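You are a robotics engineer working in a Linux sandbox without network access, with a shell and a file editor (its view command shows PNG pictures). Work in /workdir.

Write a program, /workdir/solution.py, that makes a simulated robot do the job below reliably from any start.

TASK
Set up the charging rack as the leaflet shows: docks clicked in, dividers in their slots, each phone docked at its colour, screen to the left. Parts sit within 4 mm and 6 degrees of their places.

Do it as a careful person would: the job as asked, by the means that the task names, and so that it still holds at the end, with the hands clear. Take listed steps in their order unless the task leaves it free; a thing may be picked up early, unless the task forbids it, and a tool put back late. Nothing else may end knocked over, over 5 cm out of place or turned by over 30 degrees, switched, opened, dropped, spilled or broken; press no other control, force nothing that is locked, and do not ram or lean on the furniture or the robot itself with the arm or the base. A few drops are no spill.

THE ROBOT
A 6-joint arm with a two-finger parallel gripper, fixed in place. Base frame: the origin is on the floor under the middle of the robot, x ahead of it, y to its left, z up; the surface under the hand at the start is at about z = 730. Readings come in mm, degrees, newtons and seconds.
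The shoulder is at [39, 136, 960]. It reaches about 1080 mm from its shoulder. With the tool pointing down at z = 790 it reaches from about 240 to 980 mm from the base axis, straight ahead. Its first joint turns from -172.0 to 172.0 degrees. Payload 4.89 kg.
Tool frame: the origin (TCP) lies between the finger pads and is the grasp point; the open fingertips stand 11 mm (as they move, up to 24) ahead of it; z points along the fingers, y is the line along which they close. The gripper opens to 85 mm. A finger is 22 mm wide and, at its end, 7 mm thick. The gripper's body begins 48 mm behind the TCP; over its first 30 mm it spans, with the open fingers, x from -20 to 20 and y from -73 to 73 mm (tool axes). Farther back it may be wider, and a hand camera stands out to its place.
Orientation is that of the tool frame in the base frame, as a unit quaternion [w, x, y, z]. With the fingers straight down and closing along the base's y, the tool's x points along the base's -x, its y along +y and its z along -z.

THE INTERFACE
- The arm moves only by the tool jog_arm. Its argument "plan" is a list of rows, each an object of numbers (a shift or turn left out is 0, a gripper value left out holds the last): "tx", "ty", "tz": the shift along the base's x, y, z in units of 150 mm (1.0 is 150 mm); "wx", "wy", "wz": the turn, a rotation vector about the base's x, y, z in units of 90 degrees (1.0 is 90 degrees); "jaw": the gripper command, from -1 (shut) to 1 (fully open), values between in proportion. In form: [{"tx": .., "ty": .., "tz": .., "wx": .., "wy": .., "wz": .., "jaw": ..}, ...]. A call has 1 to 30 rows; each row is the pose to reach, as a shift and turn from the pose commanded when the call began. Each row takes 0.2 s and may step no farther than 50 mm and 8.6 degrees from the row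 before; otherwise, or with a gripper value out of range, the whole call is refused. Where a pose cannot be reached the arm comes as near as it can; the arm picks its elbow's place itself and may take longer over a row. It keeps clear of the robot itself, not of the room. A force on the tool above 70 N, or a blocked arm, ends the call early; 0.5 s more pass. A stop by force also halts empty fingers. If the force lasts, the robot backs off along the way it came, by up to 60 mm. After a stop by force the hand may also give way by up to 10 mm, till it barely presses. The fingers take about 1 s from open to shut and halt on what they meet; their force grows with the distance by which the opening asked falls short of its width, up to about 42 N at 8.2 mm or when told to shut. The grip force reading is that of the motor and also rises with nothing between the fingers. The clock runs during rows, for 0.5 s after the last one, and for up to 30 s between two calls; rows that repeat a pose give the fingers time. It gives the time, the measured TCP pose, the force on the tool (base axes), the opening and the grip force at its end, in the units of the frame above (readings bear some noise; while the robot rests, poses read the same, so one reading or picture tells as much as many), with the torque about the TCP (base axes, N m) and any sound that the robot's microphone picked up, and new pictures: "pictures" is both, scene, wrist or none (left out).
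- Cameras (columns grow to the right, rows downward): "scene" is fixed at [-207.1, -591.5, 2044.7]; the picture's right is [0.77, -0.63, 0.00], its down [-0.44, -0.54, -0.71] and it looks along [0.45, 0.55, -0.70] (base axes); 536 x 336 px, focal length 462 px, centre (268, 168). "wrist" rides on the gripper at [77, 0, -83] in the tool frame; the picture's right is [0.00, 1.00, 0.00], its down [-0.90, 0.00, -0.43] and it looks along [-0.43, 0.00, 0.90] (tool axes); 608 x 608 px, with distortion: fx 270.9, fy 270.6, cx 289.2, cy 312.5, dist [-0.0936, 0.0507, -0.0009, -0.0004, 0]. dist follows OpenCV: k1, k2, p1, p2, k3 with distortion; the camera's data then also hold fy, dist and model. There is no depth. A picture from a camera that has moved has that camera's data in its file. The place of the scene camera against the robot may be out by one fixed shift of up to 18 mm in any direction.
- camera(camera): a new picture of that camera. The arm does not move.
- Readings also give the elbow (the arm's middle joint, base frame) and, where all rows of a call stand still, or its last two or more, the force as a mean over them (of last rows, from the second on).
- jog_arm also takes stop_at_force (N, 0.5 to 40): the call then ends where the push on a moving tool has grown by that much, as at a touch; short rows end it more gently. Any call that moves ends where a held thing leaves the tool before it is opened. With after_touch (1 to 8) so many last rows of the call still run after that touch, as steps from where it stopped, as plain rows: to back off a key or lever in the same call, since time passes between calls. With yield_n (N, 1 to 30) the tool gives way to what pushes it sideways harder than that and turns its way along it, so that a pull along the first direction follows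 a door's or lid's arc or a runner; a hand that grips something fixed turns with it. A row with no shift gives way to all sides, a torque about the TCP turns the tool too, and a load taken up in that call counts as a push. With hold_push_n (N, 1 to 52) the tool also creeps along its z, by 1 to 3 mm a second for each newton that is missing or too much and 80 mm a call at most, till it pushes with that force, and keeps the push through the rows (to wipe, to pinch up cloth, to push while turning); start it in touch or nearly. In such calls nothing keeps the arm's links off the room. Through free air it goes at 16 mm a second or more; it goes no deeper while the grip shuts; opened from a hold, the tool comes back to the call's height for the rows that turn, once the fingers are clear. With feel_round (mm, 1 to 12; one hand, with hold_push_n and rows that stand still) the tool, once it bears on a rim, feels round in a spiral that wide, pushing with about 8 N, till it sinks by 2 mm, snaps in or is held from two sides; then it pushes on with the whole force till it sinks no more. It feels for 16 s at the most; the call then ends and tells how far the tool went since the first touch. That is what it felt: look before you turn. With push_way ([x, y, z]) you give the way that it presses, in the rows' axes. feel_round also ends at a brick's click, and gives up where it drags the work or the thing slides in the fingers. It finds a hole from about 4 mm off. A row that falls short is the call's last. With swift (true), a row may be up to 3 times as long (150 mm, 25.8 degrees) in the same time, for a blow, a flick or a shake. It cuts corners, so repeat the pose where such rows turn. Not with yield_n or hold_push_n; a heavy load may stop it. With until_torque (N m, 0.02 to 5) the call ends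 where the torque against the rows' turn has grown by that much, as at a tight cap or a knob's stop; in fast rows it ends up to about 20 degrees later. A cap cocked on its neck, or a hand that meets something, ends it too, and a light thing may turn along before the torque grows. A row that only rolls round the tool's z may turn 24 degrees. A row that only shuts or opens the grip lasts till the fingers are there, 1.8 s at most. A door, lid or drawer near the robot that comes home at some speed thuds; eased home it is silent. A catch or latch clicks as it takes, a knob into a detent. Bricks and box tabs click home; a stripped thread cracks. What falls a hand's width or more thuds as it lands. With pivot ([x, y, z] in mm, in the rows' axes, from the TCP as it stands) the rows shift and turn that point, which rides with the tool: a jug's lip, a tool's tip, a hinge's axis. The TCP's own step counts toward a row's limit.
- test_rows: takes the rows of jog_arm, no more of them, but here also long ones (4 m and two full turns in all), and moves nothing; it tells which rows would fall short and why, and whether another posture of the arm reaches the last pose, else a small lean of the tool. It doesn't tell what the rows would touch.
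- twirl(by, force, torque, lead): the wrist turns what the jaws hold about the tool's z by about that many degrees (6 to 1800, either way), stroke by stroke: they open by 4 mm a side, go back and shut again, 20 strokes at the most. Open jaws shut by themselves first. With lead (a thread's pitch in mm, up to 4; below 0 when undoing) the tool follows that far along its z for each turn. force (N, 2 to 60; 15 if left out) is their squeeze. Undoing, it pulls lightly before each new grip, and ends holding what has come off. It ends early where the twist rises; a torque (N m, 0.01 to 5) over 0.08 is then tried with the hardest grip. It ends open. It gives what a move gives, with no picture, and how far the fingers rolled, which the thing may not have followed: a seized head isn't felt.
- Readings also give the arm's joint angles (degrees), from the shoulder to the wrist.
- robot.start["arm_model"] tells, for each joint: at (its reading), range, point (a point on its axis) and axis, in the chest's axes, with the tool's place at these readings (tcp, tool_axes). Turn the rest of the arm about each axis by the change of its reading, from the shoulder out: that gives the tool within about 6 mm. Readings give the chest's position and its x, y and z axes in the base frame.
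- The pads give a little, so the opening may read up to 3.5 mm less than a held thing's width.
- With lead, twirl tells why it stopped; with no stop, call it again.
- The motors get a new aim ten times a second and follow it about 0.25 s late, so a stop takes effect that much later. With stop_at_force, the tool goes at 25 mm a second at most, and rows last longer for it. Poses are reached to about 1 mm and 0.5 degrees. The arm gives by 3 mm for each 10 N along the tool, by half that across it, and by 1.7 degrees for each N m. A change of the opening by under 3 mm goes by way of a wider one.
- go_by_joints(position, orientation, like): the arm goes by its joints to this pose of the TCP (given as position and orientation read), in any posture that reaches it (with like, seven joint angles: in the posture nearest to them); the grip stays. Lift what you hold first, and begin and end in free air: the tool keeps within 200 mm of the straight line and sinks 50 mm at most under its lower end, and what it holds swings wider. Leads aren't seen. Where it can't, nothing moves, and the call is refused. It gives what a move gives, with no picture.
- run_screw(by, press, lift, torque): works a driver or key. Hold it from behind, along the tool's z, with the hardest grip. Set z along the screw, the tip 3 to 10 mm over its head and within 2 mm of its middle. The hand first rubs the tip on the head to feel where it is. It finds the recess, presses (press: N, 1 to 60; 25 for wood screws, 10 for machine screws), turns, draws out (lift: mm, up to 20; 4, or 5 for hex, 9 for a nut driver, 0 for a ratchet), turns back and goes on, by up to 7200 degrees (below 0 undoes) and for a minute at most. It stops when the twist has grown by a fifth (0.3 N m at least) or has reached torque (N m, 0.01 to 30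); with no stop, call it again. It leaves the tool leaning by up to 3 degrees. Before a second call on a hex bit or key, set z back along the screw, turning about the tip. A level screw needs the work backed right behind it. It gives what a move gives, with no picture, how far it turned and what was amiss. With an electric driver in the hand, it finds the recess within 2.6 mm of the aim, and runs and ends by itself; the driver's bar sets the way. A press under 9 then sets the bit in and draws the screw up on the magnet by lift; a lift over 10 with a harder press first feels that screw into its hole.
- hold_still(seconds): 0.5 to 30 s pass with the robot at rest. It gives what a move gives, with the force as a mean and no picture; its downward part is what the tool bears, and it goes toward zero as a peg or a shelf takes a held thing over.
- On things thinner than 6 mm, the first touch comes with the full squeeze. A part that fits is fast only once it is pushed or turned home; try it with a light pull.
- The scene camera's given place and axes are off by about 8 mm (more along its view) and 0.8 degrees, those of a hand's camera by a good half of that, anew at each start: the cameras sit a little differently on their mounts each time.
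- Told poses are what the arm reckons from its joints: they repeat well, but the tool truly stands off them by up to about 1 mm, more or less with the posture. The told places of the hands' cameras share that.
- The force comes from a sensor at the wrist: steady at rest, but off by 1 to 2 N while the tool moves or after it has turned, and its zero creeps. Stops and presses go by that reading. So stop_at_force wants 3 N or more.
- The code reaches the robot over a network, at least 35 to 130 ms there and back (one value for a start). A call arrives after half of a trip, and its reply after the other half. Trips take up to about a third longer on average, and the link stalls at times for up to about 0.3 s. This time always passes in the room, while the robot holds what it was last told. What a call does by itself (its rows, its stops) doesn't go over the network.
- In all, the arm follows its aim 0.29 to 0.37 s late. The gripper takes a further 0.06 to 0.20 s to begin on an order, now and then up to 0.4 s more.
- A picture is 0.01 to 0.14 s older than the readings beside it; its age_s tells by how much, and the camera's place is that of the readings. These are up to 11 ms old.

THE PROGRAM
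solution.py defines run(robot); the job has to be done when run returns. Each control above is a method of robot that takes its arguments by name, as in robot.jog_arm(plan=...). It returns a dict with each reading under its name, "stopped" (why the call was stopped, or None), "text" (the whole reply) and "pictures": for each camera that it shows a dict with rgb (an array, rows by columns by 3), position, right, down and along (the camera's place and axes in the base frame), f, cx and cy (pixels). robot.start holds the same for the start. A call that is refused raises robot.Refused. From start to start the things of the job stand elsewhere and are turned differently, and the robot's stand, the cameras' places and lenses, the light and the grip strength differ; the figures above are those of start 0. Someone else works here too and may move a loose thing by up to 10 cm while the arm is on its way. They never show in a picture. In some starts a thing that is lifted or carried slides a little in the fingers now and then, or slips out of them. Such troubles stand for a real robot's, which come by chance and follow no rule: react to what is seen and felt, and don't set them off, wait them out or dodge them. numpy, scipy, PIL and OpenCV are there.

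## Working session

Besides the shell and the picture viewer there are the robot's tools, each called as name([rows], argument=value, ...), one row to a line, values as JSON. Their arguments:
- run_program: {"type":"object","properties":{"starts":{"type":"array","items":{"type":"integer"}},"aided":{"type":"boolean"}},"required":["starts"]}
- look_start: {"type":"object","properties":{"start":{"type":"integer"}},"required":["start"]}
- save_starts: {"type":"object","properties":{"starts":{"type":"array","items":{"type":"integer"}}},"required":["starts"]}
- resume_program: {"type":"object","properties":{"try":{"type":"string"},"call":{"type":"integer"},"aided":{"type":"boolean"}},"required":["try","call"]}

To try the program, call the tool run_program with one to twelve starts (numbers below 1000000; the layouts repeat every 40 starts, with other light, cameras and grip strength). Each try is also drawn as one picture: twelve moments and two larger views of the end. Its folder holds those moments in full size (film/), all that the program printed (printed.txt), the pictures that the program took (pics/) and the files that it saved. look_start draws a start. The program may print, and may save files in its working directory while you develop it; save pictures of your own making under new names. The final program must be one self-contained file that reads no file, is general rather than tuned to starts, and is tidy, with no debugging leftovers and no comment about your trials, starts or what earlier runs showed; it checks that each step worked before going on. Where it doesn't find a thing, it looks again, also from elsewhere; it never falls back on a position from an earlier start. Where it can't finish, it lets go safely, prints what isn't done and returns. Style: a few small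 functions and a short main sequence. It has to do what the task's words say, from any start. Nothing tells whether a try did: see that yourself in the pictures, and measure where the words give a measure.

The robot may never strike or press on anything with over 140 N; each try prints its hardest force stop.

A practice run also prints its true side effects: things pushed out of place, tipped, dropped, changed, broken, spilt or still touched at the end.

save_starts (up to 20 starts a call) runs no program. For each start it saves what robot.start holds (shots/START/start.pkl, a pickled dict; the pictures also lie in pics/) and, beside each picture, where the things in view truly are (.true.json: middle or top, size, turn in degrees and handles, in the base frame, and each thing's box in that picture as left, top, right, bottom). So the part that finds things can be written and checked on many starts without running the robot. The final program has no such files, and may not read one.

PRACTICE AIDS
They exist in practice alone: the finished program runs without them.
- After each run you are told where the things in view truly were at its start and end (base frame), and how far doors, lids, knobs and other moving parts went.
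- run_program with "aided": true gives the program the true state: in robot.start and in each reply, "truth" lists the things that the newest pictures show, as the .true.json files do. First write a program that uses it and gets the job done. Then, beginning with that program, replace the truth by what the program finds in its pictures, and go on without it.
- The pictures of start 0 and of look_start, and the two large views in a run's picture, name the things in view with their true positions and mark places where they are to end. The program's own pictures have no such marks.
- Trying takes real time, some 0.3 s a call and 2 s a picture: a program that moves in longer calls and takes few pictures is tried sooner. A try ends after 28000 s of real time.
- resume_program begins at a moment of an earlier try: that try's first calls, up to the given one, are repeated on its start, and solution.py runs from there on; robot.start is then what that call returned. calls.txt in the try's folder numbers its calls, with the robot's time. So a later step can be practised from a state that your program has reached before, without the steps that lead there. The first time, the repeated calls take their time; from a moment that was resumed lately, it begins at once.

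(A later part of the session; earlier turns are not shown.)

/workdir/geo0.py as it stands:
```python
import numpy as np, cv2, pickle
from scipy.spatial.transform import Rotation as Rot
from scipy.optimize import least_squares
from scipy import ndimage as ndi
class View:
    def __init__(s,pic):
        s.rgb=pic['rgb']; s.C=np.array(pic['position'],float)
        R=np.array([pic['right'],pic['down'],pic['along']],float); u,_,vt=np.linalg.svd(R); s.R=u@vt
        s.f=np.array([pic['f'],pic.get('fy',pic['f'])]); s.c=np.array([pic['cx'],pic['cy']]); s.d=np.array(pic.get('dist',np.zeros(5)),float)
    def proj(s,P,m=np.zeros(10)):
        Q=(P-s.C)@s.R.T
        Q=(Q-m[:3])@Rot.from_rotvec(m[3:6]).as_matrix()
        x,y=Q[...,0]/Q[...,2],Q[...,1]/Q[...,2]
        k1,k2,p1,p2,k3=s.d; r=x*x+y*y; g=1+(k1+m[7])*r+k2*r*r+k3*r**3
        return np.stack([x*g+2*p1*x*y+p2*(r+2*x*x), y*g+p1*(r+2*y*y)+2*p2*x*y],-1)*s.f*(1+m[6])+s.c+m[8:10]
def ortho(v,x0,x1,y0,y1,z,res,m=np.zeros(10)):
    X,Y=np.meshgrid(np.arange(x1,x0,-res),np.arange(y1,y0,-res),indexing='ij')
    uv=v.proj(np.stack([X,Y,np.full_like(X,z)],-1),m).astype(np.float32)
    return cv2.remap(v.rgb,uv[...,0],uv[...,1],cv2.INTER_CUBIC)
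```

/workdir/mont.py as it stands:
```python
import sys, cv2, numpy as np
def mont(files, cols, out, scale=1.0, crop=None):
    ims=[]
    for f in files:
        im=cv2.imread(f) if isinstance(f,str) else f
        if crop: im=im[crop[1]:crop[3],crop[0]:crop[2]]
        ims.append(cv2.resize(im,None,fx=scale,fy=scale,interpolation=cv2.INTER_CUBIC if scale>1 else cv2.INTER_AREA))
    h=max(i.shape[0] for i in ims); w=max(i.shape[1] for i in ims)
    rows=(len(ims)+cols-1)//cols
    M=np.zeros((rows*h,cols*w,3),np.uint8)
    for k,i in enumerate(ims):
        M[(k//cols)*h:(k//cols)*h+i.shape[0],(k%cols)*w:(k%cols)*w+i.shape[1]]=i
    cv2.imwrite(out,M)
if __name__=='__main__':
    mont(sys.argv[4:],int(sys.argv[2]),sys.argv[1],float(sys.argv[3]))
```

run_program(starts=[36])

```text
start 36: the program ran to its end; ended at 15 s after 7 calls; force stops 0; side effects: none; picture: runs/009_start36/film.png
truly, at the start (base frame, mm): black divider middle [585.0, 78.0, 766.0], turned -13.0 degrees; black divider middle [616.0, 71.0, 766.0], turned -13.0 degrees; black divider middle [648.0, 64.0, 766.0], turned -13.0 degrees; black divider middle [679.0, 57.0, 766.0], turned -13.0 degrees; black divider middle [710.0, 50.0, 766.0], turned -13.0 degrees; black divider middle [741.0, 43.0, 766.0], turned -13.0 degrees; black divider middle [773.0, 36.0, 766.0], turned -13.0 degrees; small red phone middle [584.0, 709.0, 796.0], turned 22.0 degrees; small blue phone middle [467.0, 661.0, 796.0], turned 22.0 degrees; small green phone middle [661.0, 741.0, 796.0], turned 22.0 degrees; small yellow phone middle [506.0, 677.0, 796.0], turned 22.0 degrees; small white phone middle [622.0, 725.0, 796.0], turned 22.0 degrees; small purple phone middle [545.0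, 693.0, 796.0], turned 22.0 degrees; white dock middle [696.0, 564.0, 748.0], turned -159.0 degrees; white dock middle [708.0, 472.0, 756.0], turned -96.0 degrees; white dock middle [703.0, 423.0, 756.0], turned -96.0 degrees
truly, at the end (base frame, mm): black divider middle [585.0, 78.0, 766.0], turned -13.0 degrees; black divider middle [616.0, 71.0, 766.0], turned -13.0 degrees; black divider middle [648.0, 64.0, 766.0], turned -13.0 degrees; black divider middle [679.0, 57.0, 766.0], turned -13.0 degrees; black divider middle [710.0, 50.0, 766.0], turned -13.0 degrees; black divider middle [741.0, 43.0, 766.0], turned -13.0 degrees; black divider middle [773.0, 36.0, 766.0], turned -13.0 degrees; small red phone middle [584.0, 709.0, 796.0], turned 22.0 degrees; small blue phone middle [467.0, 661.0, 796.0], turned 22.0 degrees; small green phone middle [661.0, 741.0, 796.0], turned 22.0 degrees; small yellow phone middle [506.0, 677.0, 796.0], turned 22.0 degrees; small white phone middle [622.0, 725.0, 796.0], turned 22.0 degrees; small purple phone middle [545.0, 693.0, 796.0], turned 22.0 degrees; white dock middle [696.0, 564.0, 748.0], turned -159.0 degrees; white dock middle [708.0, 472.0, 756.0], turned -96.0 degrees; white dock middle [703.0, 423.0, 756.0], turned -96.0 degrees
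[452.1 -32.7 918.5] 70.73585964330805
```

```bash
cd /workdir; python3 -c "
from geo0 import *
from mont import mont
L=pickle.load(open('runs/009_start36/log.pkl','rb'))
ims=[]
for k in (2,3,4,6):
    l=L[k]; v=View(l['pictures']['scene']); q=l['orientation']; R=Rot.from_quat([q[1],q[2],q[3],q[0]]).as_matrix(); p=np.array(l['position'])
    Z,Y=np.meshgrid(np.arange(-170,50,.4),np.arange(-110,110,.4),indexing='ij')
    ax=R[:,1] if k<6 else R[:,0]
    uv=v.proj(p+Y[...,None]*ax+Z[...,None]*R[:,2]).astype(np.float32)
    im=cv2.remap(v.rgb,uv[...,0],uv[...,1],cv2.INTER_CUBIC)[...,::-1]
    im=(255*(im/255.)**.6).astype(np.uint8).copy()
    for z in range(-160,50,20): cv2.line(im,(0,int((z+170)/.4)),(549,int((z+170)/.4)),(0,255,255) if z==0 else (0,160,0),1); cv2.putText(im,str(z),(0,int((z+170)/.4)),0,.4,(0,255,255))
    for y in range(-100,110,20): cv2.line(im,(int((y+110)/.4),0),(int((y+110)/.4),549),(0,255,255) if y==0 else (0,160,0),1)
    ims.append(im)
mont(ims,2,'tmp/a.png',1.2)
"
```

```text
(no output)
```

View /workdir/tmp/a.png

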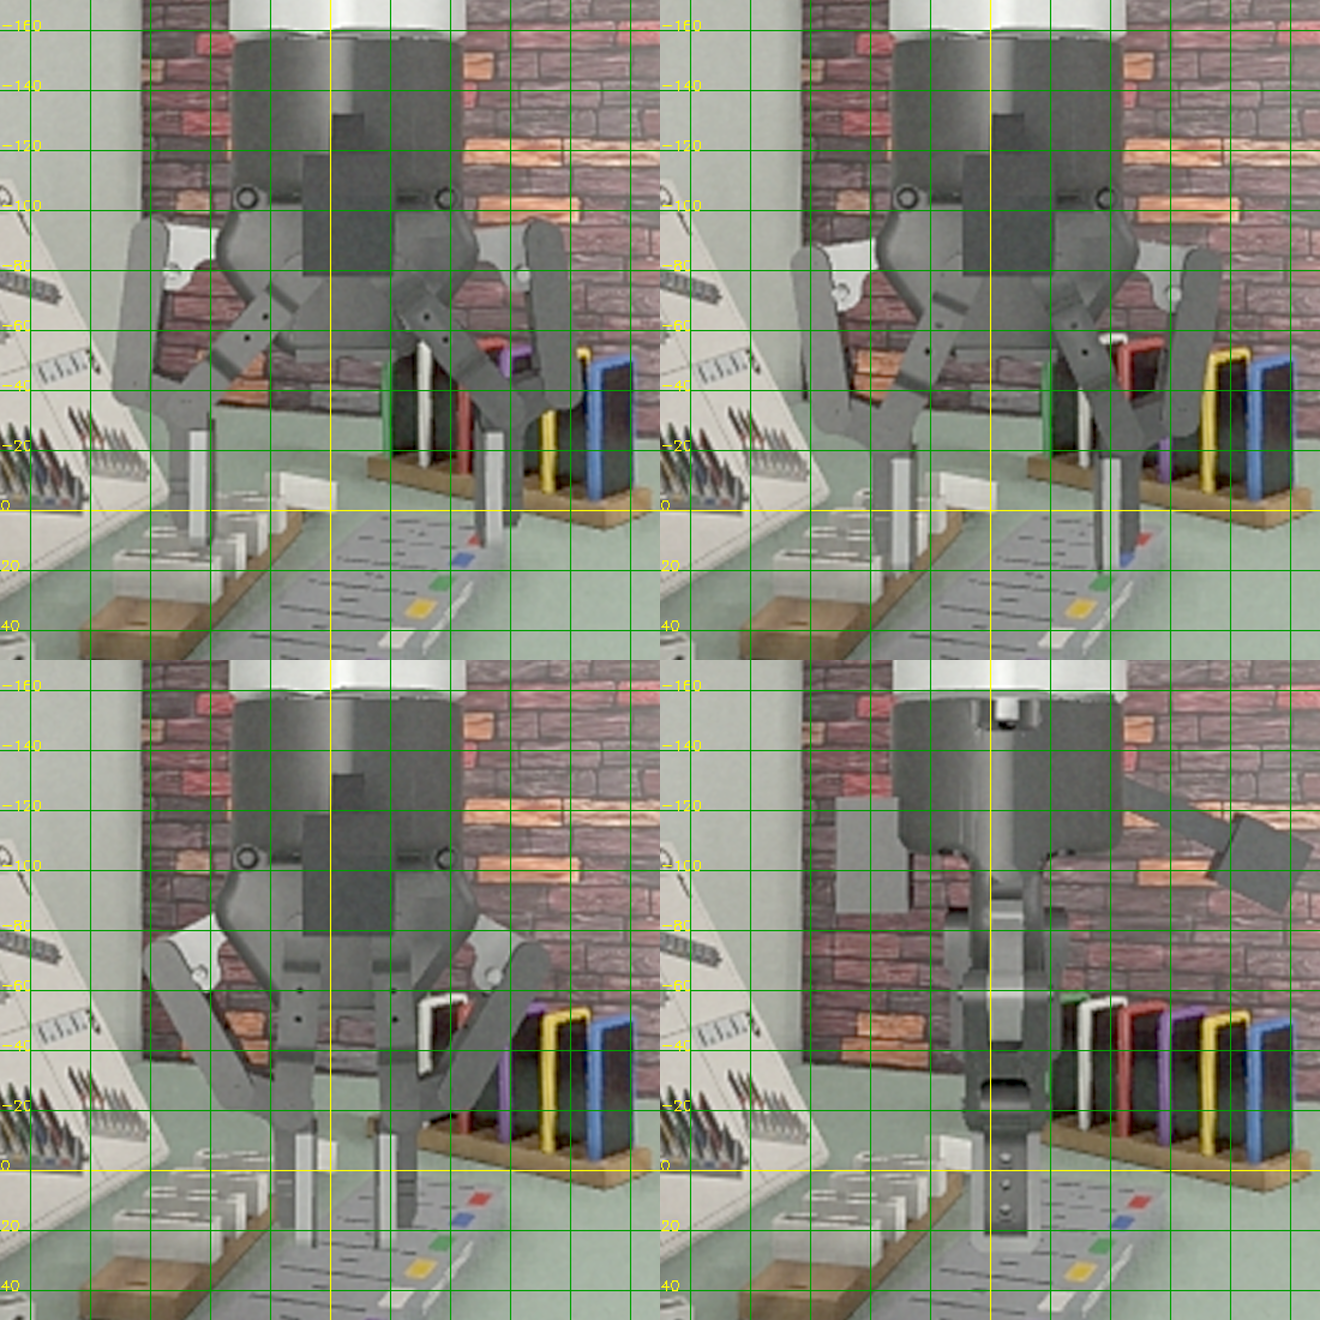

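```bash
cd /workdir; python3 -c "
from geo0 import *
from mont import mont
m=np.r_[3.22,2.76,4.56,np.radians([-.17,.39,.15]),0,0,0,0]
L=pickle.load(open('runs/005_start0/log.pkl','rb')); L6=pickle.load(open('runs/006_start0/log.pkl','rb'))
def og(l,c,yaw,z,hx,hy,res,grid=10):
    v=View(l['pictures']['wrist'])
    X,Y=np.meshgrid(np.arange(-hx,hx,res),np.arange(hy,-hy,-res))
    P=np.stack([X,Y,0*X],-1)@Rot.from_euler('z',yaw,degrees=True).as_matrix().T+[c[0],c[1],z]
    uv=v.proj(P,m).astype(np.float32); im=cv2.remap(v.rgb,uv[...,0],uv[...,1],cv2.INTER_CUBIC)[...,::-1].copy()
    for x in range(-hx,hx,grid):
        for y in range(-hy,hy,grid): cv2.circle(im,(int((x+hx)/res),int((hy-y)/res)),1 if x and y else 2,(0,255,255),-1)
    return im
a=[og(L6[1],(714,273),-89,748,160,50,.4),og(L6[30],(592,17),-4,748,160,60,.4),og(L6[54],(591,574.5),-3,748,160,60,.4),og(L6[1],(714,298),1,773,40,25,.1,5)]
mont(a,2,'tmp/a.png',1)
"
```

```text
(no output)
```

View /workdir/tmp/a.png

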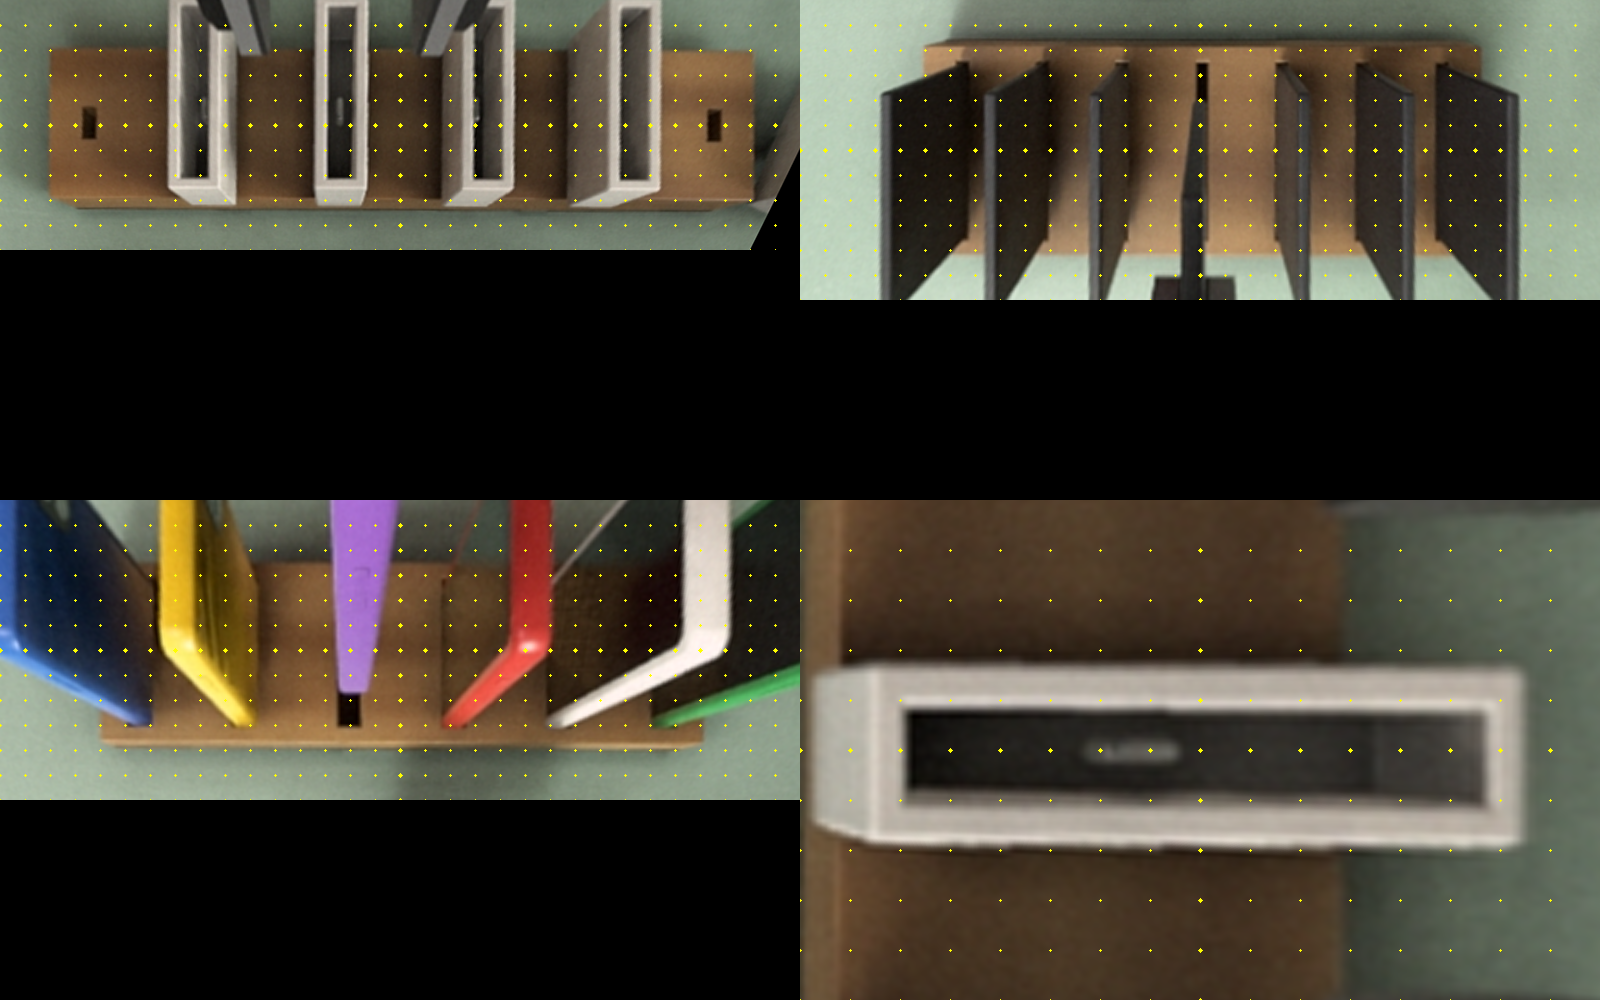

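```bash
mkdir -p /workdir/src; cd /workdir; cat > src/a_base.py <<'E'
"""Sets up the charging rack: six docks, seven dividers, then six phones.

Lengths are in mm and angles in degrees. A pose is a 4 x 4 matrix. A box is a
4 x 4 matrix too: it maps the cube from -1 to 1 onto the box.
"""
import itertools

import cv2
import numpy as np
from scipy import ndimage
from scipy.optimize import least_squares
from scipy.spatial.transform import Rotation

inv = np.linalg.inv
norm = np.linalg.norm
UP = np.array([0.0, 0.0, 1.0])


class Trouble(Exception):
    """A step did not work."""


# ---------------------------------------------------------------- geometry

def shift(x=0.0, y=0.0, z=0.0):
    pose = np.eye(4)
    pose[:3, 3] = x, y, z
    return pose


def turn(x=0.0, y=0.0, z=0.0):
    """The pose that turns by the rotation vector (x, y, z)."""
    pose = np.eye(4)
    pose[:3, :3] = cv2.Rodrigues(np.radians([x, y, z], dtype=float))[0]
    return pose


def nudge(step):
    """The pose of a shift and a rotation vector, six numbers in all."""
    return shift(*step[:3]) @ turn(*step[3:])


def turn_of(pose):
    return Rotation.from_matrix(pose[:3, :3]).as_rotvec(degrees=True)


def step_of(pose):
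    return np.r_[pose[:3, 3], turn_of(pose)]


def place(pose):
    return pose[..., :3, 3]


def placed_at(pose, point):
    moved = pose.copy()
    moved[:3, 3] = point
    return moved


def mapped(pose, points):
    return np.asarray(points) @ np.swapaxes(pose[..., :3, :3], -1, -2) + (
        place(pose)[..., None, :] if pose.ndim > 2 else place(pose))


def unit(vectors):
    return vectors / np.maximum(norm(vectors, axis=-1, keepdims=True), 1e-9)


def heading(vector):
    return np.degrees(np.arctan2(vector[1], vector[0]))


def wrapped(angle):
    return (angle + 180) % 360 - 180


def box(size, centre=(0, 0, 0)):
    return shift(*centre) @ np.diag([*np.divide(size, 2), 1])


def free_run(movers, way, obstacles, margin, run_up=np.inf):
    """How far the boxes `movers`, coming from `run_up` back, get along `way`
    before one of them is within `margin` of one of the boxes `obstacles`."""
    a, b = np.broadcast_arrays(movers[:, None], obstacles[None])
    apart = place(b) - place(a)
    a, b = a[..., :3, :3], b[..., :3, :3]
    of_a, of_b = unit(a.swapaxes(-1, -2)), unit(b.swapaxes(-1, -2))
    across = np.cross(of_a[:, :, :, None], of_b[:, :, None]).reshape(*a.shape[:2], 9, 3)
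    axes = np.concatenate([of_a, of_b, unit(across + 1e-6)], axis=2)
    room = np.abs(axes @ a).sum(-1) + np.abs(axes @ b).sum(-1) + margin
    speed = axes @ way
    ahead = (axes * apart[:, :, None]).sum(-1) * np.where(speed < 0, -1, 1)
    speed = np.abs(speed) + 1e-9
    enter, leave = ((ahead - room) / speed).max(-1), ((ahead + room) / speed).min(-1)
    return enter[(enter < leave) & (leave > -run_up)].min(initial=np.inf)


def hidden(eye, points, boxes, slack=1.0):
    """Which points have one of the boxes between them and the eye."""
    if not len(boxes):
        return np.zeros(len(points), bool)
    into = inv(boxes)
    start = mapped(into, eye[None])
    ray = mapped(into, points) - start + 1e-12
    near, far = (-np.sign(ray) - start) / ray, (np.sign(ray) - start) / ray
    enter, leave = near.max(-1), far.min(-1)
    short = 1 - slack / norm(points - eye, axis=1)
    return ((enter < leave) & (leave > 0) & (enter < short)).any(0)
E
cat > src/b_arm.py <<'E'


# ---------------------------------------------------------------- the arm

DOWN = turn(y=180)
FULL_GAP = 85.0
PAD_WIDTH, PAD_LENGTH = 22.0, 37.5


def tip_ahead(gap):
    """How far the fingertips stand ahead of the TCP at this opening."""
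    return np.sqrt(57.5 ** 2 - (gap / 2 - 5.7) ** 2) - 33.0


def hand_boxes(gap):
    """The hand in the tool frame: the links of both fingers, the body, the camera."""
    g, tip, shut = gap / 2, tip_ahead(gap), 1 - gap / FULL_GAP
    crank = (62 - 7 * shut ** 2, -88 + 24 * shut)
    links = [((g + 3.5, tip), (g + 3.5, tip - 38), 7, PAD_WIDTH),
             ((g + 10, tip - 6), (g + 10, tip - 40), 7, 16),
             ((g + 7.5, tip - 39), (13, -80), 13, 39),
             ((g + 3, tip - 44), (g + 31, tip - 48), 11, 29),
             ((g + 24, tip - 42), (crank[0], crank[1] - 7), 15, 32)]
    boxes = [box((40, 70, 52), (0, 0, -78)), box((40, 124, 40), (0, 0, -84)),
             box((76, 76, 100), (0, 0, -152)), box((26, 32, 42), (-42, 0, -103)),
             box((64, 28, 46), (68, 0, -105))]
    for (start, end, thick, wide), side in itertools.product(links, (1, -1)):
        (y0, z0), (y1, z1) = np.multiply([start, end], [side, 1])
        boxes.append(shift(0, (y0 + y1) / 2, (z0 + z1) / 2) @ turn(x=heading((y1 - y0, z1 - z0)))
                     @ box((wide, np.hypot(y1 - y0, z1 - z0), thick)))
    return np.array(boxes)


def pointing(spin=0.0, outward=0.0, sideways=0.0):
    """The tool pointing down, leant and then spun about the vertical."""
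    return turn(z=spin) @ turn(x=sideways, y=-outward) @ DOWN


def lean_of(tool):
    return np.degrees(np.arccos(np.clip(-tool[2, 2], -1, 1)))


class Reach:
    """Where the wrist stands for a pose of the tool, and whether the arm gets there."""

    def __init__(self, start):
        model = start["arm_model"]
        points, axes = np.array(model["point"]), np.array(model["axis"])
        flat = points - np.outer(points @ axes[1], axes[1])
        self.shoulder = start["chest position"] + np.r_[points[0, :2], points[1, 2]]
        self.longest = norm(flat[3] - flat[1]) + norm(flat[4] - flat[3]) - 9
        self.aside = (points[6] - points[0]) @ axes[1]
        self.wrist = abs((points[6] - points[5]) @ axes[5])
        self.hand = (model["tcp"] - points[5]) @ axes[6]
        self.roll_limit = model["range"][6][1] - 4

    def posture(self, tool):
        """The wrist's three joints, the arm's bearing and the last joint's angle."""
        last = place(tool) - self.hand * tool[:3, 2]
        out = last - self.shoulder
        bearing = heading(out) - np.degrees(np.arcsin(min(1, self.aside / norm(out[:2]))))
        left = turn(z=bearing)[:3, 1]
        back = unit(np.cross(tool[:3, 2], left))
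        middle = last - self.wrist * back
        roll = heading((-tool[:3, 0] @ back, tool[:3, 1] @ back))
        return np.array([last, middle, middle - self.aside * left]), bearing, -roll

    def excess(self, tool):
        """By how much the arm is too short for the pose."""
        return norm(self.posture(tool)[0][2] - self.shoulder) - self.longest

    def allows(self, tool):
        joints, _, roll = self.posture(tool)
        return 300 < norm(joints[2] - self.shoulder) < self.longest and abs(roll) < self.roll_limit

    def pulled_in(self, tool):
        """The pose, moved level toward the robot as far as needed to be in reach."""
        for _ in range(3):
            inward = unit((self.shoulder - self.posture(tool)[0][2]) * [1, 1, 0])
            tool = shift(*inward * max(0, self.excess(tool))) @ tool
        return tool

    def wrist_boxes(self, tool):
        joints, bearing, _ = self.posture(tool)
        return np.array([shift(*joint) @ turn(z=bearing) @ box((104, 104, 104)) for joint in joints])

    def angles(self, tool):
        """The arguments of `pointing` for the pose, with the spin that the last joint allows."""
        _, bearing, roll = self.posture(tool)
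        x, y, z, w = Rotation.from_matrix((tool @ DOWN)[:3, :3]).as_quat()
        spin = bearing - roll + wrapped(2 * heading((w, z)) - bearing + roll)
        lean = turn_of(turn(z=-spin) @ tool @ DOWN)
        return np.array([spin, -lean[1], lean[0]])

    def line(self, start, end, step=42.0):
        """The poses after `start` on the straight way to `end`, each a row apart."""
        a, b = self.angles(start), self.angles(end)
        way = place(end) - place(start)
        swing = abs(b[0] - a[0]) + norm(b[1:] - a[1:])
        count = int(max(norm(way) / step, swing / 8.0)) + 1
        return [self.pulled_in(shift(*(place(start) + way * t)) @ pointing(*(a + (b - a) * t)))
                for t in np.arange(1, count) / count] + [end]


class Arm:
    """Moves the tool and keeps the newest readings."""

    def __init__(self, robot):
        self.robot = robot
        self.reach = Reach(robot.start)
        self.mount = np.eye(4)
        self.take(robot.start)

    def take(self, reply):
        self.reply = reply
        self.gap = reply["finger_gap"]
        self.stopped = reply["stopped"]
        self.tool = shift(*reply["position"])
        self.tool[:3, :3] = Rotation.from_quat(np.roll(reply["orientation"], -1)).as_matrix()

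    def follow(self, poses, gap=None, **options):
        """Goes through the poses and tells whether it got to the last one."""
        base, poses = self.tool, list(poses)
        while poses:
            rows = []
            for pose in poses[:30]:
                numbers = np.r_[(place(pose) - place(base)) / 150, turn_of(pose @ inv(base)) / 90]
                rows.append(dict(zip(("tx", "ty", "tz", "wx", "wy", "wz"), numbers.tolist())))
                if gap is not None:
                    rows[-1]["jaw"] = self.jaw(gap)
            self.take(self.robot.jog_arm(plan=rows, **options))
            if self.stopped:
                return False
            base, poses = poses[:30][-1], poses[30:]
        return True

    def go(self, *stops, step=42.0, **options):
        """Goes straight from stop to stop and comes to rest."""
        poses = [self.tool]
        for stop in stops:
            poses += self.reach.line(poses[-1], stop, step)
        return self.follow(poses[1:] + poses[-1:], **options)

    @staticmethod
    def jaw(gap):
        return float(np.clip(2 * gap / FULL_GAP - 1, -1, 1))

    def grip(self, gap):
        self.take(self.robot.jog_arm(plan=[{"jaw": self.jaw(gap)}]))

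    def view(self):
        picture = self.robot.camera(camera="wrist")["pictures"]["wrist"]
        return View(picture, self.mount, self.tool, self.gap)
E
cat > dev.py <<'E'


# ---------------------------------------------------------------- development wrapper
import pickle as _pickle, time as _time, traceback as _tb, sys as _sys, os as _os
_run = run
class _Recorder:
    def __init__(s, robot, replay=None):
        s.r=robot; s.Refused=robot.Refused; s.replay=replay or []; s.n=0
        s.f=open('log.pkl','wb')
        s.start=s.replay[0][2] if s.replay else robot.start
        _pickle.dump(('start',{},s.start),s.f)
    def __getattr__(s,name):
        def call(**kw):
            s.n+=1
            rep=s.replay[s.n][2] if s.n<len(s.replay) else getattr(s.r,name)(**kw)
            if s.n<len(s.replay) and s.replay[s.n][0]!=name: raise RuntimeError('replay out of step at %d'%s.n)
            _pickle.dump((name,kw,rep),s.f); s.f.flush()
            _REC['last']=rep if 'time' in rep else _REC.get('last'); _REC['n']=s.n
            return rep
        return call
_REC={}
def _load(path):
    out=[]
    with open(path,'rb') as f:
        while True:
            try: out.append(_pickle.load(f))
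            except EOFError: return out
_DF=[]
def dbg(*a):
    if not _DF: _DF.append(open(_os.environ.get('DBG','debug.txt'),'w'))
    np.set_printoptions(precision=2,suppress=True,linewidth=200)
    print(f"[{_REC.get('n')} t={(_REC.get('last') or {}).get('time')} cpu={_time.process_time():.0f}]",*[round(float(x),2) if isinstance(x,(float,np.floating)) else x for x in a],file=_DF[0],flush=True)
_RESUME=None
def run(robot):
    replay=_load(_RESUME[0])[:_RESUME[1]+1] if _RESUME else None
    _run(_Recorder(robot,replay))
E
python3 - <<'E'
import pickle,numpy as np
exec(open('src/a_base.py').read()+open('src/b_arm.py').read())
np.set_printoptions(precision=1,suppress=True,linewidth=160)
L=pickle.load(open('runs/005_start0/log.pkl','rb')); st=pickle.load(open('shots/0/start.pkl','rb'))
class R: start=st
a=Arm(R)
for l in L[:9]+L[11:14]:
    a.take(l); j,b,r=a.reach.posture(a.tool); e=np.radians(l['joint angles'][3])
    print(l['joint angles'],round(b,1),round(r,1),round(norm(j[2]-a.reach.shoulder),1),round(np.sqrt(425**2+392**2+2*425*392*np.cos(e)),1),a.reach.angles(a.tool))
E
```

```text
[14.6, 27.3, 0.0, 92.6, 119.9, 90.0, 14.6] 14.7 -14.7 564.9 565.0 [-0.  -0.1  0. ]
[15.1, 30.8, 0.0, 99.4, 130.1, 90.0, 15.1] 15.1 -15.1 529.0 529.0 [ 0.  -0.1  0. ]
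[15.5, 26.2, 0.0, 101.4, 127.6, 89.8, -64.5] 15.6 64.5 518.2 518.1 [80.   0.2  0.1]
[18.7, 24.2, 0.0, 117.7, 165.7, 97.6, 16.8] 18.7 -16.7 423.2 423.6 [ 0.4 25.   0. ]
[15.6, 26.2, 0.0, 101.3, 127.6, 90.0, 95.7] 15.7 -95.8 518.3 518.7 [279.9   0.   -0. ]
[13.8, 34.0, 0.0, 85.3, 99.9, 85.4, 12.9] 13.8 -12.8 601.6 601.3 [  0.1 -19.9   0. ]
[31.6, 37.3, 0.0, 76.1, 113.3, 89.9, 31.5] 31.6 -31.5 644.2 643.7 [ 0.1 -0.2  0. ]
[34.6, 31.5, 0.0, 84.3, 125.0, 85.6, -25.2] 34.6 25.2 605.9 606.1 [60.1 10.2  0. ]
[36.1, 42.6, 0.0, 62.3, 104.8, 90.1, -53.7] 36.2 53.7 699.9 699.4 [89.8 -0.2 -0. ]
[20.6, 40.8, 0.0, 97.4, 149.8, 62.3, -66.4] 20.6 66.4 540.2 539.8 [89.8 29.9 -0. ]
[16.6, 23.6, 0.0, 98.4, 122.0, 90.2, 16.5] 16.6 -16.5 534.2 534.4 [ 0.1  0.1 -0.1]
[-12.3, 13.3, 0.0, 113.0, 126.1, 90.2, 77.6] -12.3 -77.7 451.8 451.8 [-90.    0.2  -0.1]
```

```bash
cd /workdir; ls; ls src runs; cat src/a_base.py
```

```text
ba0.py
dev.py
exp_head.py
geo0.py
mont.py
pics
reach0.py
runs
shots
solution.py
src
start0
tmp
runs:
002_start1
004_start0
005_start0
006_start0
007_start41
007_start42
007_start43
007_start44
008_start0
009_start36

src:
a_base.py
b_arm.py
"""Sets up the charging rack: six docks, seven dividers, then six phones.

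Lengths are in mm and angles in degrees. A pose is a 4 x 4 matrix. A box is a
4 x 4 matrix too: it maps the cube from -1 to 1 onto the box.
"""
import itertools

import cv2
import numpy as np
from scipy import ndimage
from scipy.optimize import least_squares
from scipy.spatial.transform import Rotation

inv = np.linalg.inv
norm = np.linalg.norm
UP = np.array([0.0, 0.0, 1.0])


class Trouble(Exception):
    """A step did not work."""


# ---------------------------------------------------------------- geometry

def shift(x=0.0, y=0.0, z=0.0):
    pose = np.eye(4)
    pose[:3, 3] = x, y, z
    return pose


def turn(x=0.0, y=0.0, z=0.0):
    """The pose that turns by the rotation vector (x, y, z)."""
    pose = np.eye(4)
    pose[:3, :3] = cv2.Rodrigues(np.radians([x, y, z], dtype=float))[0]
    return pose


def nudge(step):
    """The pose of a shift and a rotation vector, six numbers in all."""
    return shift(*step[:3]) @ turn(*step[3:])


def turn_of(pose):
    return Rotation.from_matrix(pose[:3, :3]).as_rotvec(degrees=True)


def step_of(pose):
    return np.r_[pose[:3, 3], turn_of(pose)]


def place(pose):
    return pose[..., :3, 3]


def placed_at(pose, point):
    moved = pose.copy()
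    moved[:3, 3] = point
    return moved


def mapped(pose, points):
    return np.asarray(points) @ np.swapaxes(pose[..., :3, :3], -1, -2) + (
        place(pose)[..., None, :] if pose.ndim > 2 else place(pose))


def unit(vectors):
    return vectors / np.maximum(norm(vectors, axis=-1, keepdims=True), 1e-9)


def heading(vector):
    return np.degrees(np.arctan2(vector[1], vector[0]))


def wrapped(angle):
    return (angle + 180) % 360 - 180


def box(size, centre=(0, 0, 0)):
    return shift(*centre) @ np.diag([*np.divide(size, 2), 1])


def free_run(movers, way, obstacles, margin, run_up=np.inf):
    """How far the boxes `movers`, coming from `run_up` back, get along `way`
    before one of them is within `margin` of one of the boxes `obstacles`."""
    a, b = np.broadcast_arrays(movers[:, None], obstacles[None])
    apart = place(b) - place(a)
    a, b = a[..., :3, :3], b[..., :3, :3]
    of_a, of_b = unit(a.swapaxes(-1, -2)), unit(b.swapaxes(-1, -2))
    across = np.cross(of_a[:, :, :, None], of_b[:, :, None]).reshape(*a.shape[:2], 9, 3)
    axes = np.concatenate([of_a, of_b, unit(across + 1e-6)], axis=2)
    room = np.abs(axes @ a).sum(-1) + np.abs(axes @ b).sum(-1) + margin
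    speed = axes @ way
    ahead = (axes * apart[:, :, None]).sum(-1) * np.where(speed < 0, -1, 1)
    speed = np.abs(speed) + 1e-9
    enter, leave = ((ahead - room) / speed).max(-1), ((ahead + room) / speed).min(-1)
    return enter[(enter < leave) & (leave > -run_up)].min(initial=np.inf)


def hidden(eye, points, boxes, slack=1.0):
    """Which points have one of the boxes between them and the eye."""
    if not len(boxes):
        return np.zeros(len(points), bool)
    into = inv(boxes)
    start = mapped(into, eye[None])
    ray = mapped(into, points) - start + 1e-12
    near, far = (-np.sign(ray) - start) / ray, (np.sign(ray) - start) / ray
    enter, leave = near.max(-1), far.min(-1)
    short = 1 - slack / norm(points - eye, axis=1)
    return ((enter < leave) & (leave > 0) & (enter < short)).any(0)
```

```bash
cd /workdir; cat src/b_arm.py; cat dev.py
```

```text
# ---------------------------------------------------------------- the arm

DOWN = turn(y=180)
FULL_GAP = 85.0
PAD_WIDTH, PAD_LENGTH = 22.0, 37.5


def tip_ahead(gap):
    """How far the fingertips stand ahead of the TCP at this opening."""
    return np.sqrt(57.5 ** 2 - (gap / 2 - 5.7) ** 2) - 33.0


def hand_boxes(gap):
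    """The hand in the tool frame: the links of both fingers, the body, the camera."""
    g, tip, shut = gap / 2, tip_ahead(gap), 1 - gap / FULL_GAP
    crank = (62 - 7 * shut ** 2, -88 + 24 * shut)
    links = [((g + 3.5, tip), (g + 3.5, tip - 38), 7, PAD_WIDTH),
             ((g + 10, tip - 6), (g + 10, tip - 40), 7, 16),
             ((g + 7.5, tip - 39), (13, -80), 13, 39),
             ((g + 3, tip - 44), (g + 31, tip - 48), 11, 29),
             ((g + 24, tip - 42), (crank[0], crank[1] - 7), 15, 32)]
    boxes = [box((40, 70, 52), (0, 0, -78)), box((40, 124, 40), (0, 0, -84)),
             box((76, 76, 100), (0, 0, -152)), box((26, 32, 42), (-42, 0, -103)),
             box((64, 28, 46), (68, 0, -105))]
    for (start, end, thick, wide), side in itertools.product(links, (1, -1)):
        (y0, z0), (y1, z1) = np.multiply([start, end], [side, 1])
        boxes.append(shift(0, (y0 + y1) / 2, (z0 + z1) / 2) @ turn(x=heading((y1 - y0, z1 - z0)))
                     @ box((wide, np.hypot(y1 - y0, z1 - z0), thick)))
    return np.array(boxes)


def pointing(spin=0.0, outward=0.0, sideways=0.0):
    """The tool pointing down, leant and then spun about the vertical."""
    return turn(z=spin) @ turn(x=sideways, y=-outward) @ DOWN


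def lean_of(tool):
    return np.degrees(np.arccos(np.clip(-tool[2, 2], -1, 1)))


class Reach:
    """Where the wrist stands for a pose of the tool, and whether the arm gets there."""

    def __init__(self, start):
        model = start["arm_model"]
        points, axes = np.array(model["point"]), np.array(model["axis"])
        flat = points - np.outer(points @ axes[1], axes[1])
        self.shoulder = start["chest position"] + np.r_[points[0, :2], points[1, 2]]
        self.longest = norm(flat[3] - flat[1]) + norm(flat[4] - flat[3]) - 9
        self.aside = (points[6] - points[0]) @ axes[1]
        self.wrist = abs((points[6] - points[5]) @ axes[5])
        self.hand = (model["tcp"] - points[5]) @ axes[6]
        self.roll_limit = model["range"][6][1] - 4

    def posture(self, tool):
        """The wrist's three joints, the arm's bearing and the last joint's angle."""
        last = place(tool) - self.hand * tool[:3, 2]
        out = last - self.shoulder
        bearing = heading(out) - np.degrees(np.arcsin(min(1, self.aside / norm(out[:2]))))
        left = turn(z=bearing)[:3, 1]
        back = unit(np.cross(tool[:3, 2], left))
        middle = last - self.wrist * back
        roll = heading((-tool[:3, 0] @ back, tool[:3, 1] @ back))
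        return np.array([last, middle, middle - self.aside * left]), bearing, -roll

    def excess(self, tool):
        """By how much the arm is too short for the pose."""
        return norm(self.posture(tool)[0][2] - self.shoulder) - self.longest

    def allows(self, tool):
        joints, _, roll = self.posture(tool)
        return 300 < norm(joints[2] - self.shoulder) < self.longest and abs(roll) < self.roll_limit

    def pulled_in(self, tool):
        """The pose, moved level toward the robot as far as needed to be in reach."""
        for _ in range(3):
            inward = unit((self.shoulder - self.posture(tool)[0][2]) * [1, 1, 0])
            tool = shift(*inward * max(0, self.excess(tool))) @ tool
        return tool

    def wrist_boxes(self, tool):
        joints, bearing, _ = self.posture(tool)
        return np.array([shift(*joint) @ turn(z=bearing) @ box((104, 104, 104)) for joint in joints])

    def angles(self, tool):
        """The arguments of `pointing` for the pose, with the spin that the last joint allows."""
        _, bearing, roll = self.posture(tool)
        x, y, z, w = Rotation.from_matrix((tool @ DOWN)[:3, :3]).as_quat()
        spin = bearing - roll + wrapped(2 * heading((w, z)) - bearing + roll)
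        lean = turn_of(turn(z=-spin) @ tool @ DOWN)
        return np.array([spin, -lean[1], lean[0]])

    def line(self, start, end, step=42.0):
        """The poses after `start` on the straight way to `end`, each a row apart."""
        a, b = self.angles(start), self.angles(end)
        way = place(end) - place(start)
        swing = abs(b[0] - a[0]) + norm(b[1:] - a[1:])
        count = int(max(norm(way) / step, swing / 8.0)) + 1
        return [self.pulled_in(shift(*(place(start) + way * t)) @ pointing(*(a + (b - a) * t)))
                for t in np.arange(1, count) / count] + [end]


class Arm:
    """Moves the tool and keeps the newest readings."""

    def __init__(self, robot):
        self.robot = robot
        self.reach = Reach(robot.start)
        self.mount = np.eye(4)
        self.take(robot.start)

    def take(self, reply):
        self.reply = reply
        self.gap = reply["finger_gap"]
        self.stopped = reply["stopped"]
        self.tool = shift(*reply["position"])
        self.tool[:3, :3] = Rotation.from_quat(np.roll(reply["orientation"], -1)).as_matrix()

    def follow(self, poses, gap=None, **options):
        """Goes through the poses and tells whether it got to the last one."""
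        base, poses = self.tool, list(poses)
        while poses:
            rows = []
            for pose in poses[:30]:
                numbers = np.r_[(place(pose) - place(base)) / 150, turn_of(pose @ inv(base)) / 90]
                rows.append(dict(zip(("tx", "ty", "tz", "wx", "wy", "wz"), numbers.tolist())))
                if gap is not None:
                    rows[-1]["jaw"] = self.jaw(gap)
            self.take(self.robot.jog_arm(plan=rows, **options))
            if self.stopped:
                return False
            base, poses = poses[:30][-1], poses[30:]
        return True

    def go(self, *stops, step=42.0, **options):
        """Goes straight from stop to stop and comes to rest."""
        poses = [self.tool]
        for stop in stops:
            poses += self.reach.line(poses[-1], stop, step)
        return self.follow(poses[1:] + poses[-1:], **options)

    @staticmethod
    def jaw(gap):
        return float(np.clip(2 * gap / FULL_GAP - 1, -1, 1))

    def grip(self, gap):
        self.take(self.robot.jog_arm(plan=[{"jaw": self.jaw(gap)}]))

    def view(self):
        picture = self.robot.camera(camera="wrist")["pictures"]["wrist"]
        return View(picture, self.mount, self.tool, self.gap)


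# ---------------------------------------------------------------- development wrapper
import pickle as _pickle, time as _time, traceback as _tb, sys as _sys, os as _os
_run = run
class _Recorder:
    def __init__(s, robot, replay=None):
        s.r=robot; s.Refused=robot.Refused; s.replay=replay or []; s.n=0
        s.f=open('log.pkl','wb')
        s.start=s.replay[0][2] if s.replay else robot.start
        _pickle.dump(('start',{},s.start),s.f)
    def __getattr__(s,name):
        def call(**kw):
            s.n+=1
            rep=s.replay[s.n][2] if s.n<len(s.replay) else getattr(s.r,name)(**kw)
            if s.n<len(s.replay) and s.replay[s.n][0]!=name: raise RuntimeError('replay out of step at %d'%s.n)
            _pickle.dump((name,kw,rep),s.f); s.f.flush()
            _REC['last']=rep if 'time' in rep else _REC.get('last'); _REC['n']=s.n
            return rep
        return call
_REC={}
def _load(path):
    out=[]
    with open(path,'rb') as f:
        while True:
            try: out.append(_pickle.load(f))
            except EOFError: return out
_DF=[]
def dbg(*a):
    if not _DF: _DF.append(open(_os.environ.get('DBG','debug.txt'),'w'))
    np.set_printoptions(precision=2,suppress=True,linewidth=200)
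    print(f"[{_REC.get('n')} t={(_REC.get('last') or {}).get('time')} cpu={_time.process_time():.0f}]",*[round(float(x),2) if isinstance(x,(float,np.floating)) else x for x in a],file=_DF[0],flush=True)
_RESUME=None
def run(robot):
    replay=_load(_RESUME[0])[:_RESUME[1]+1] if _RESUME else None
    _run(_Recorder(robot,replay))
```

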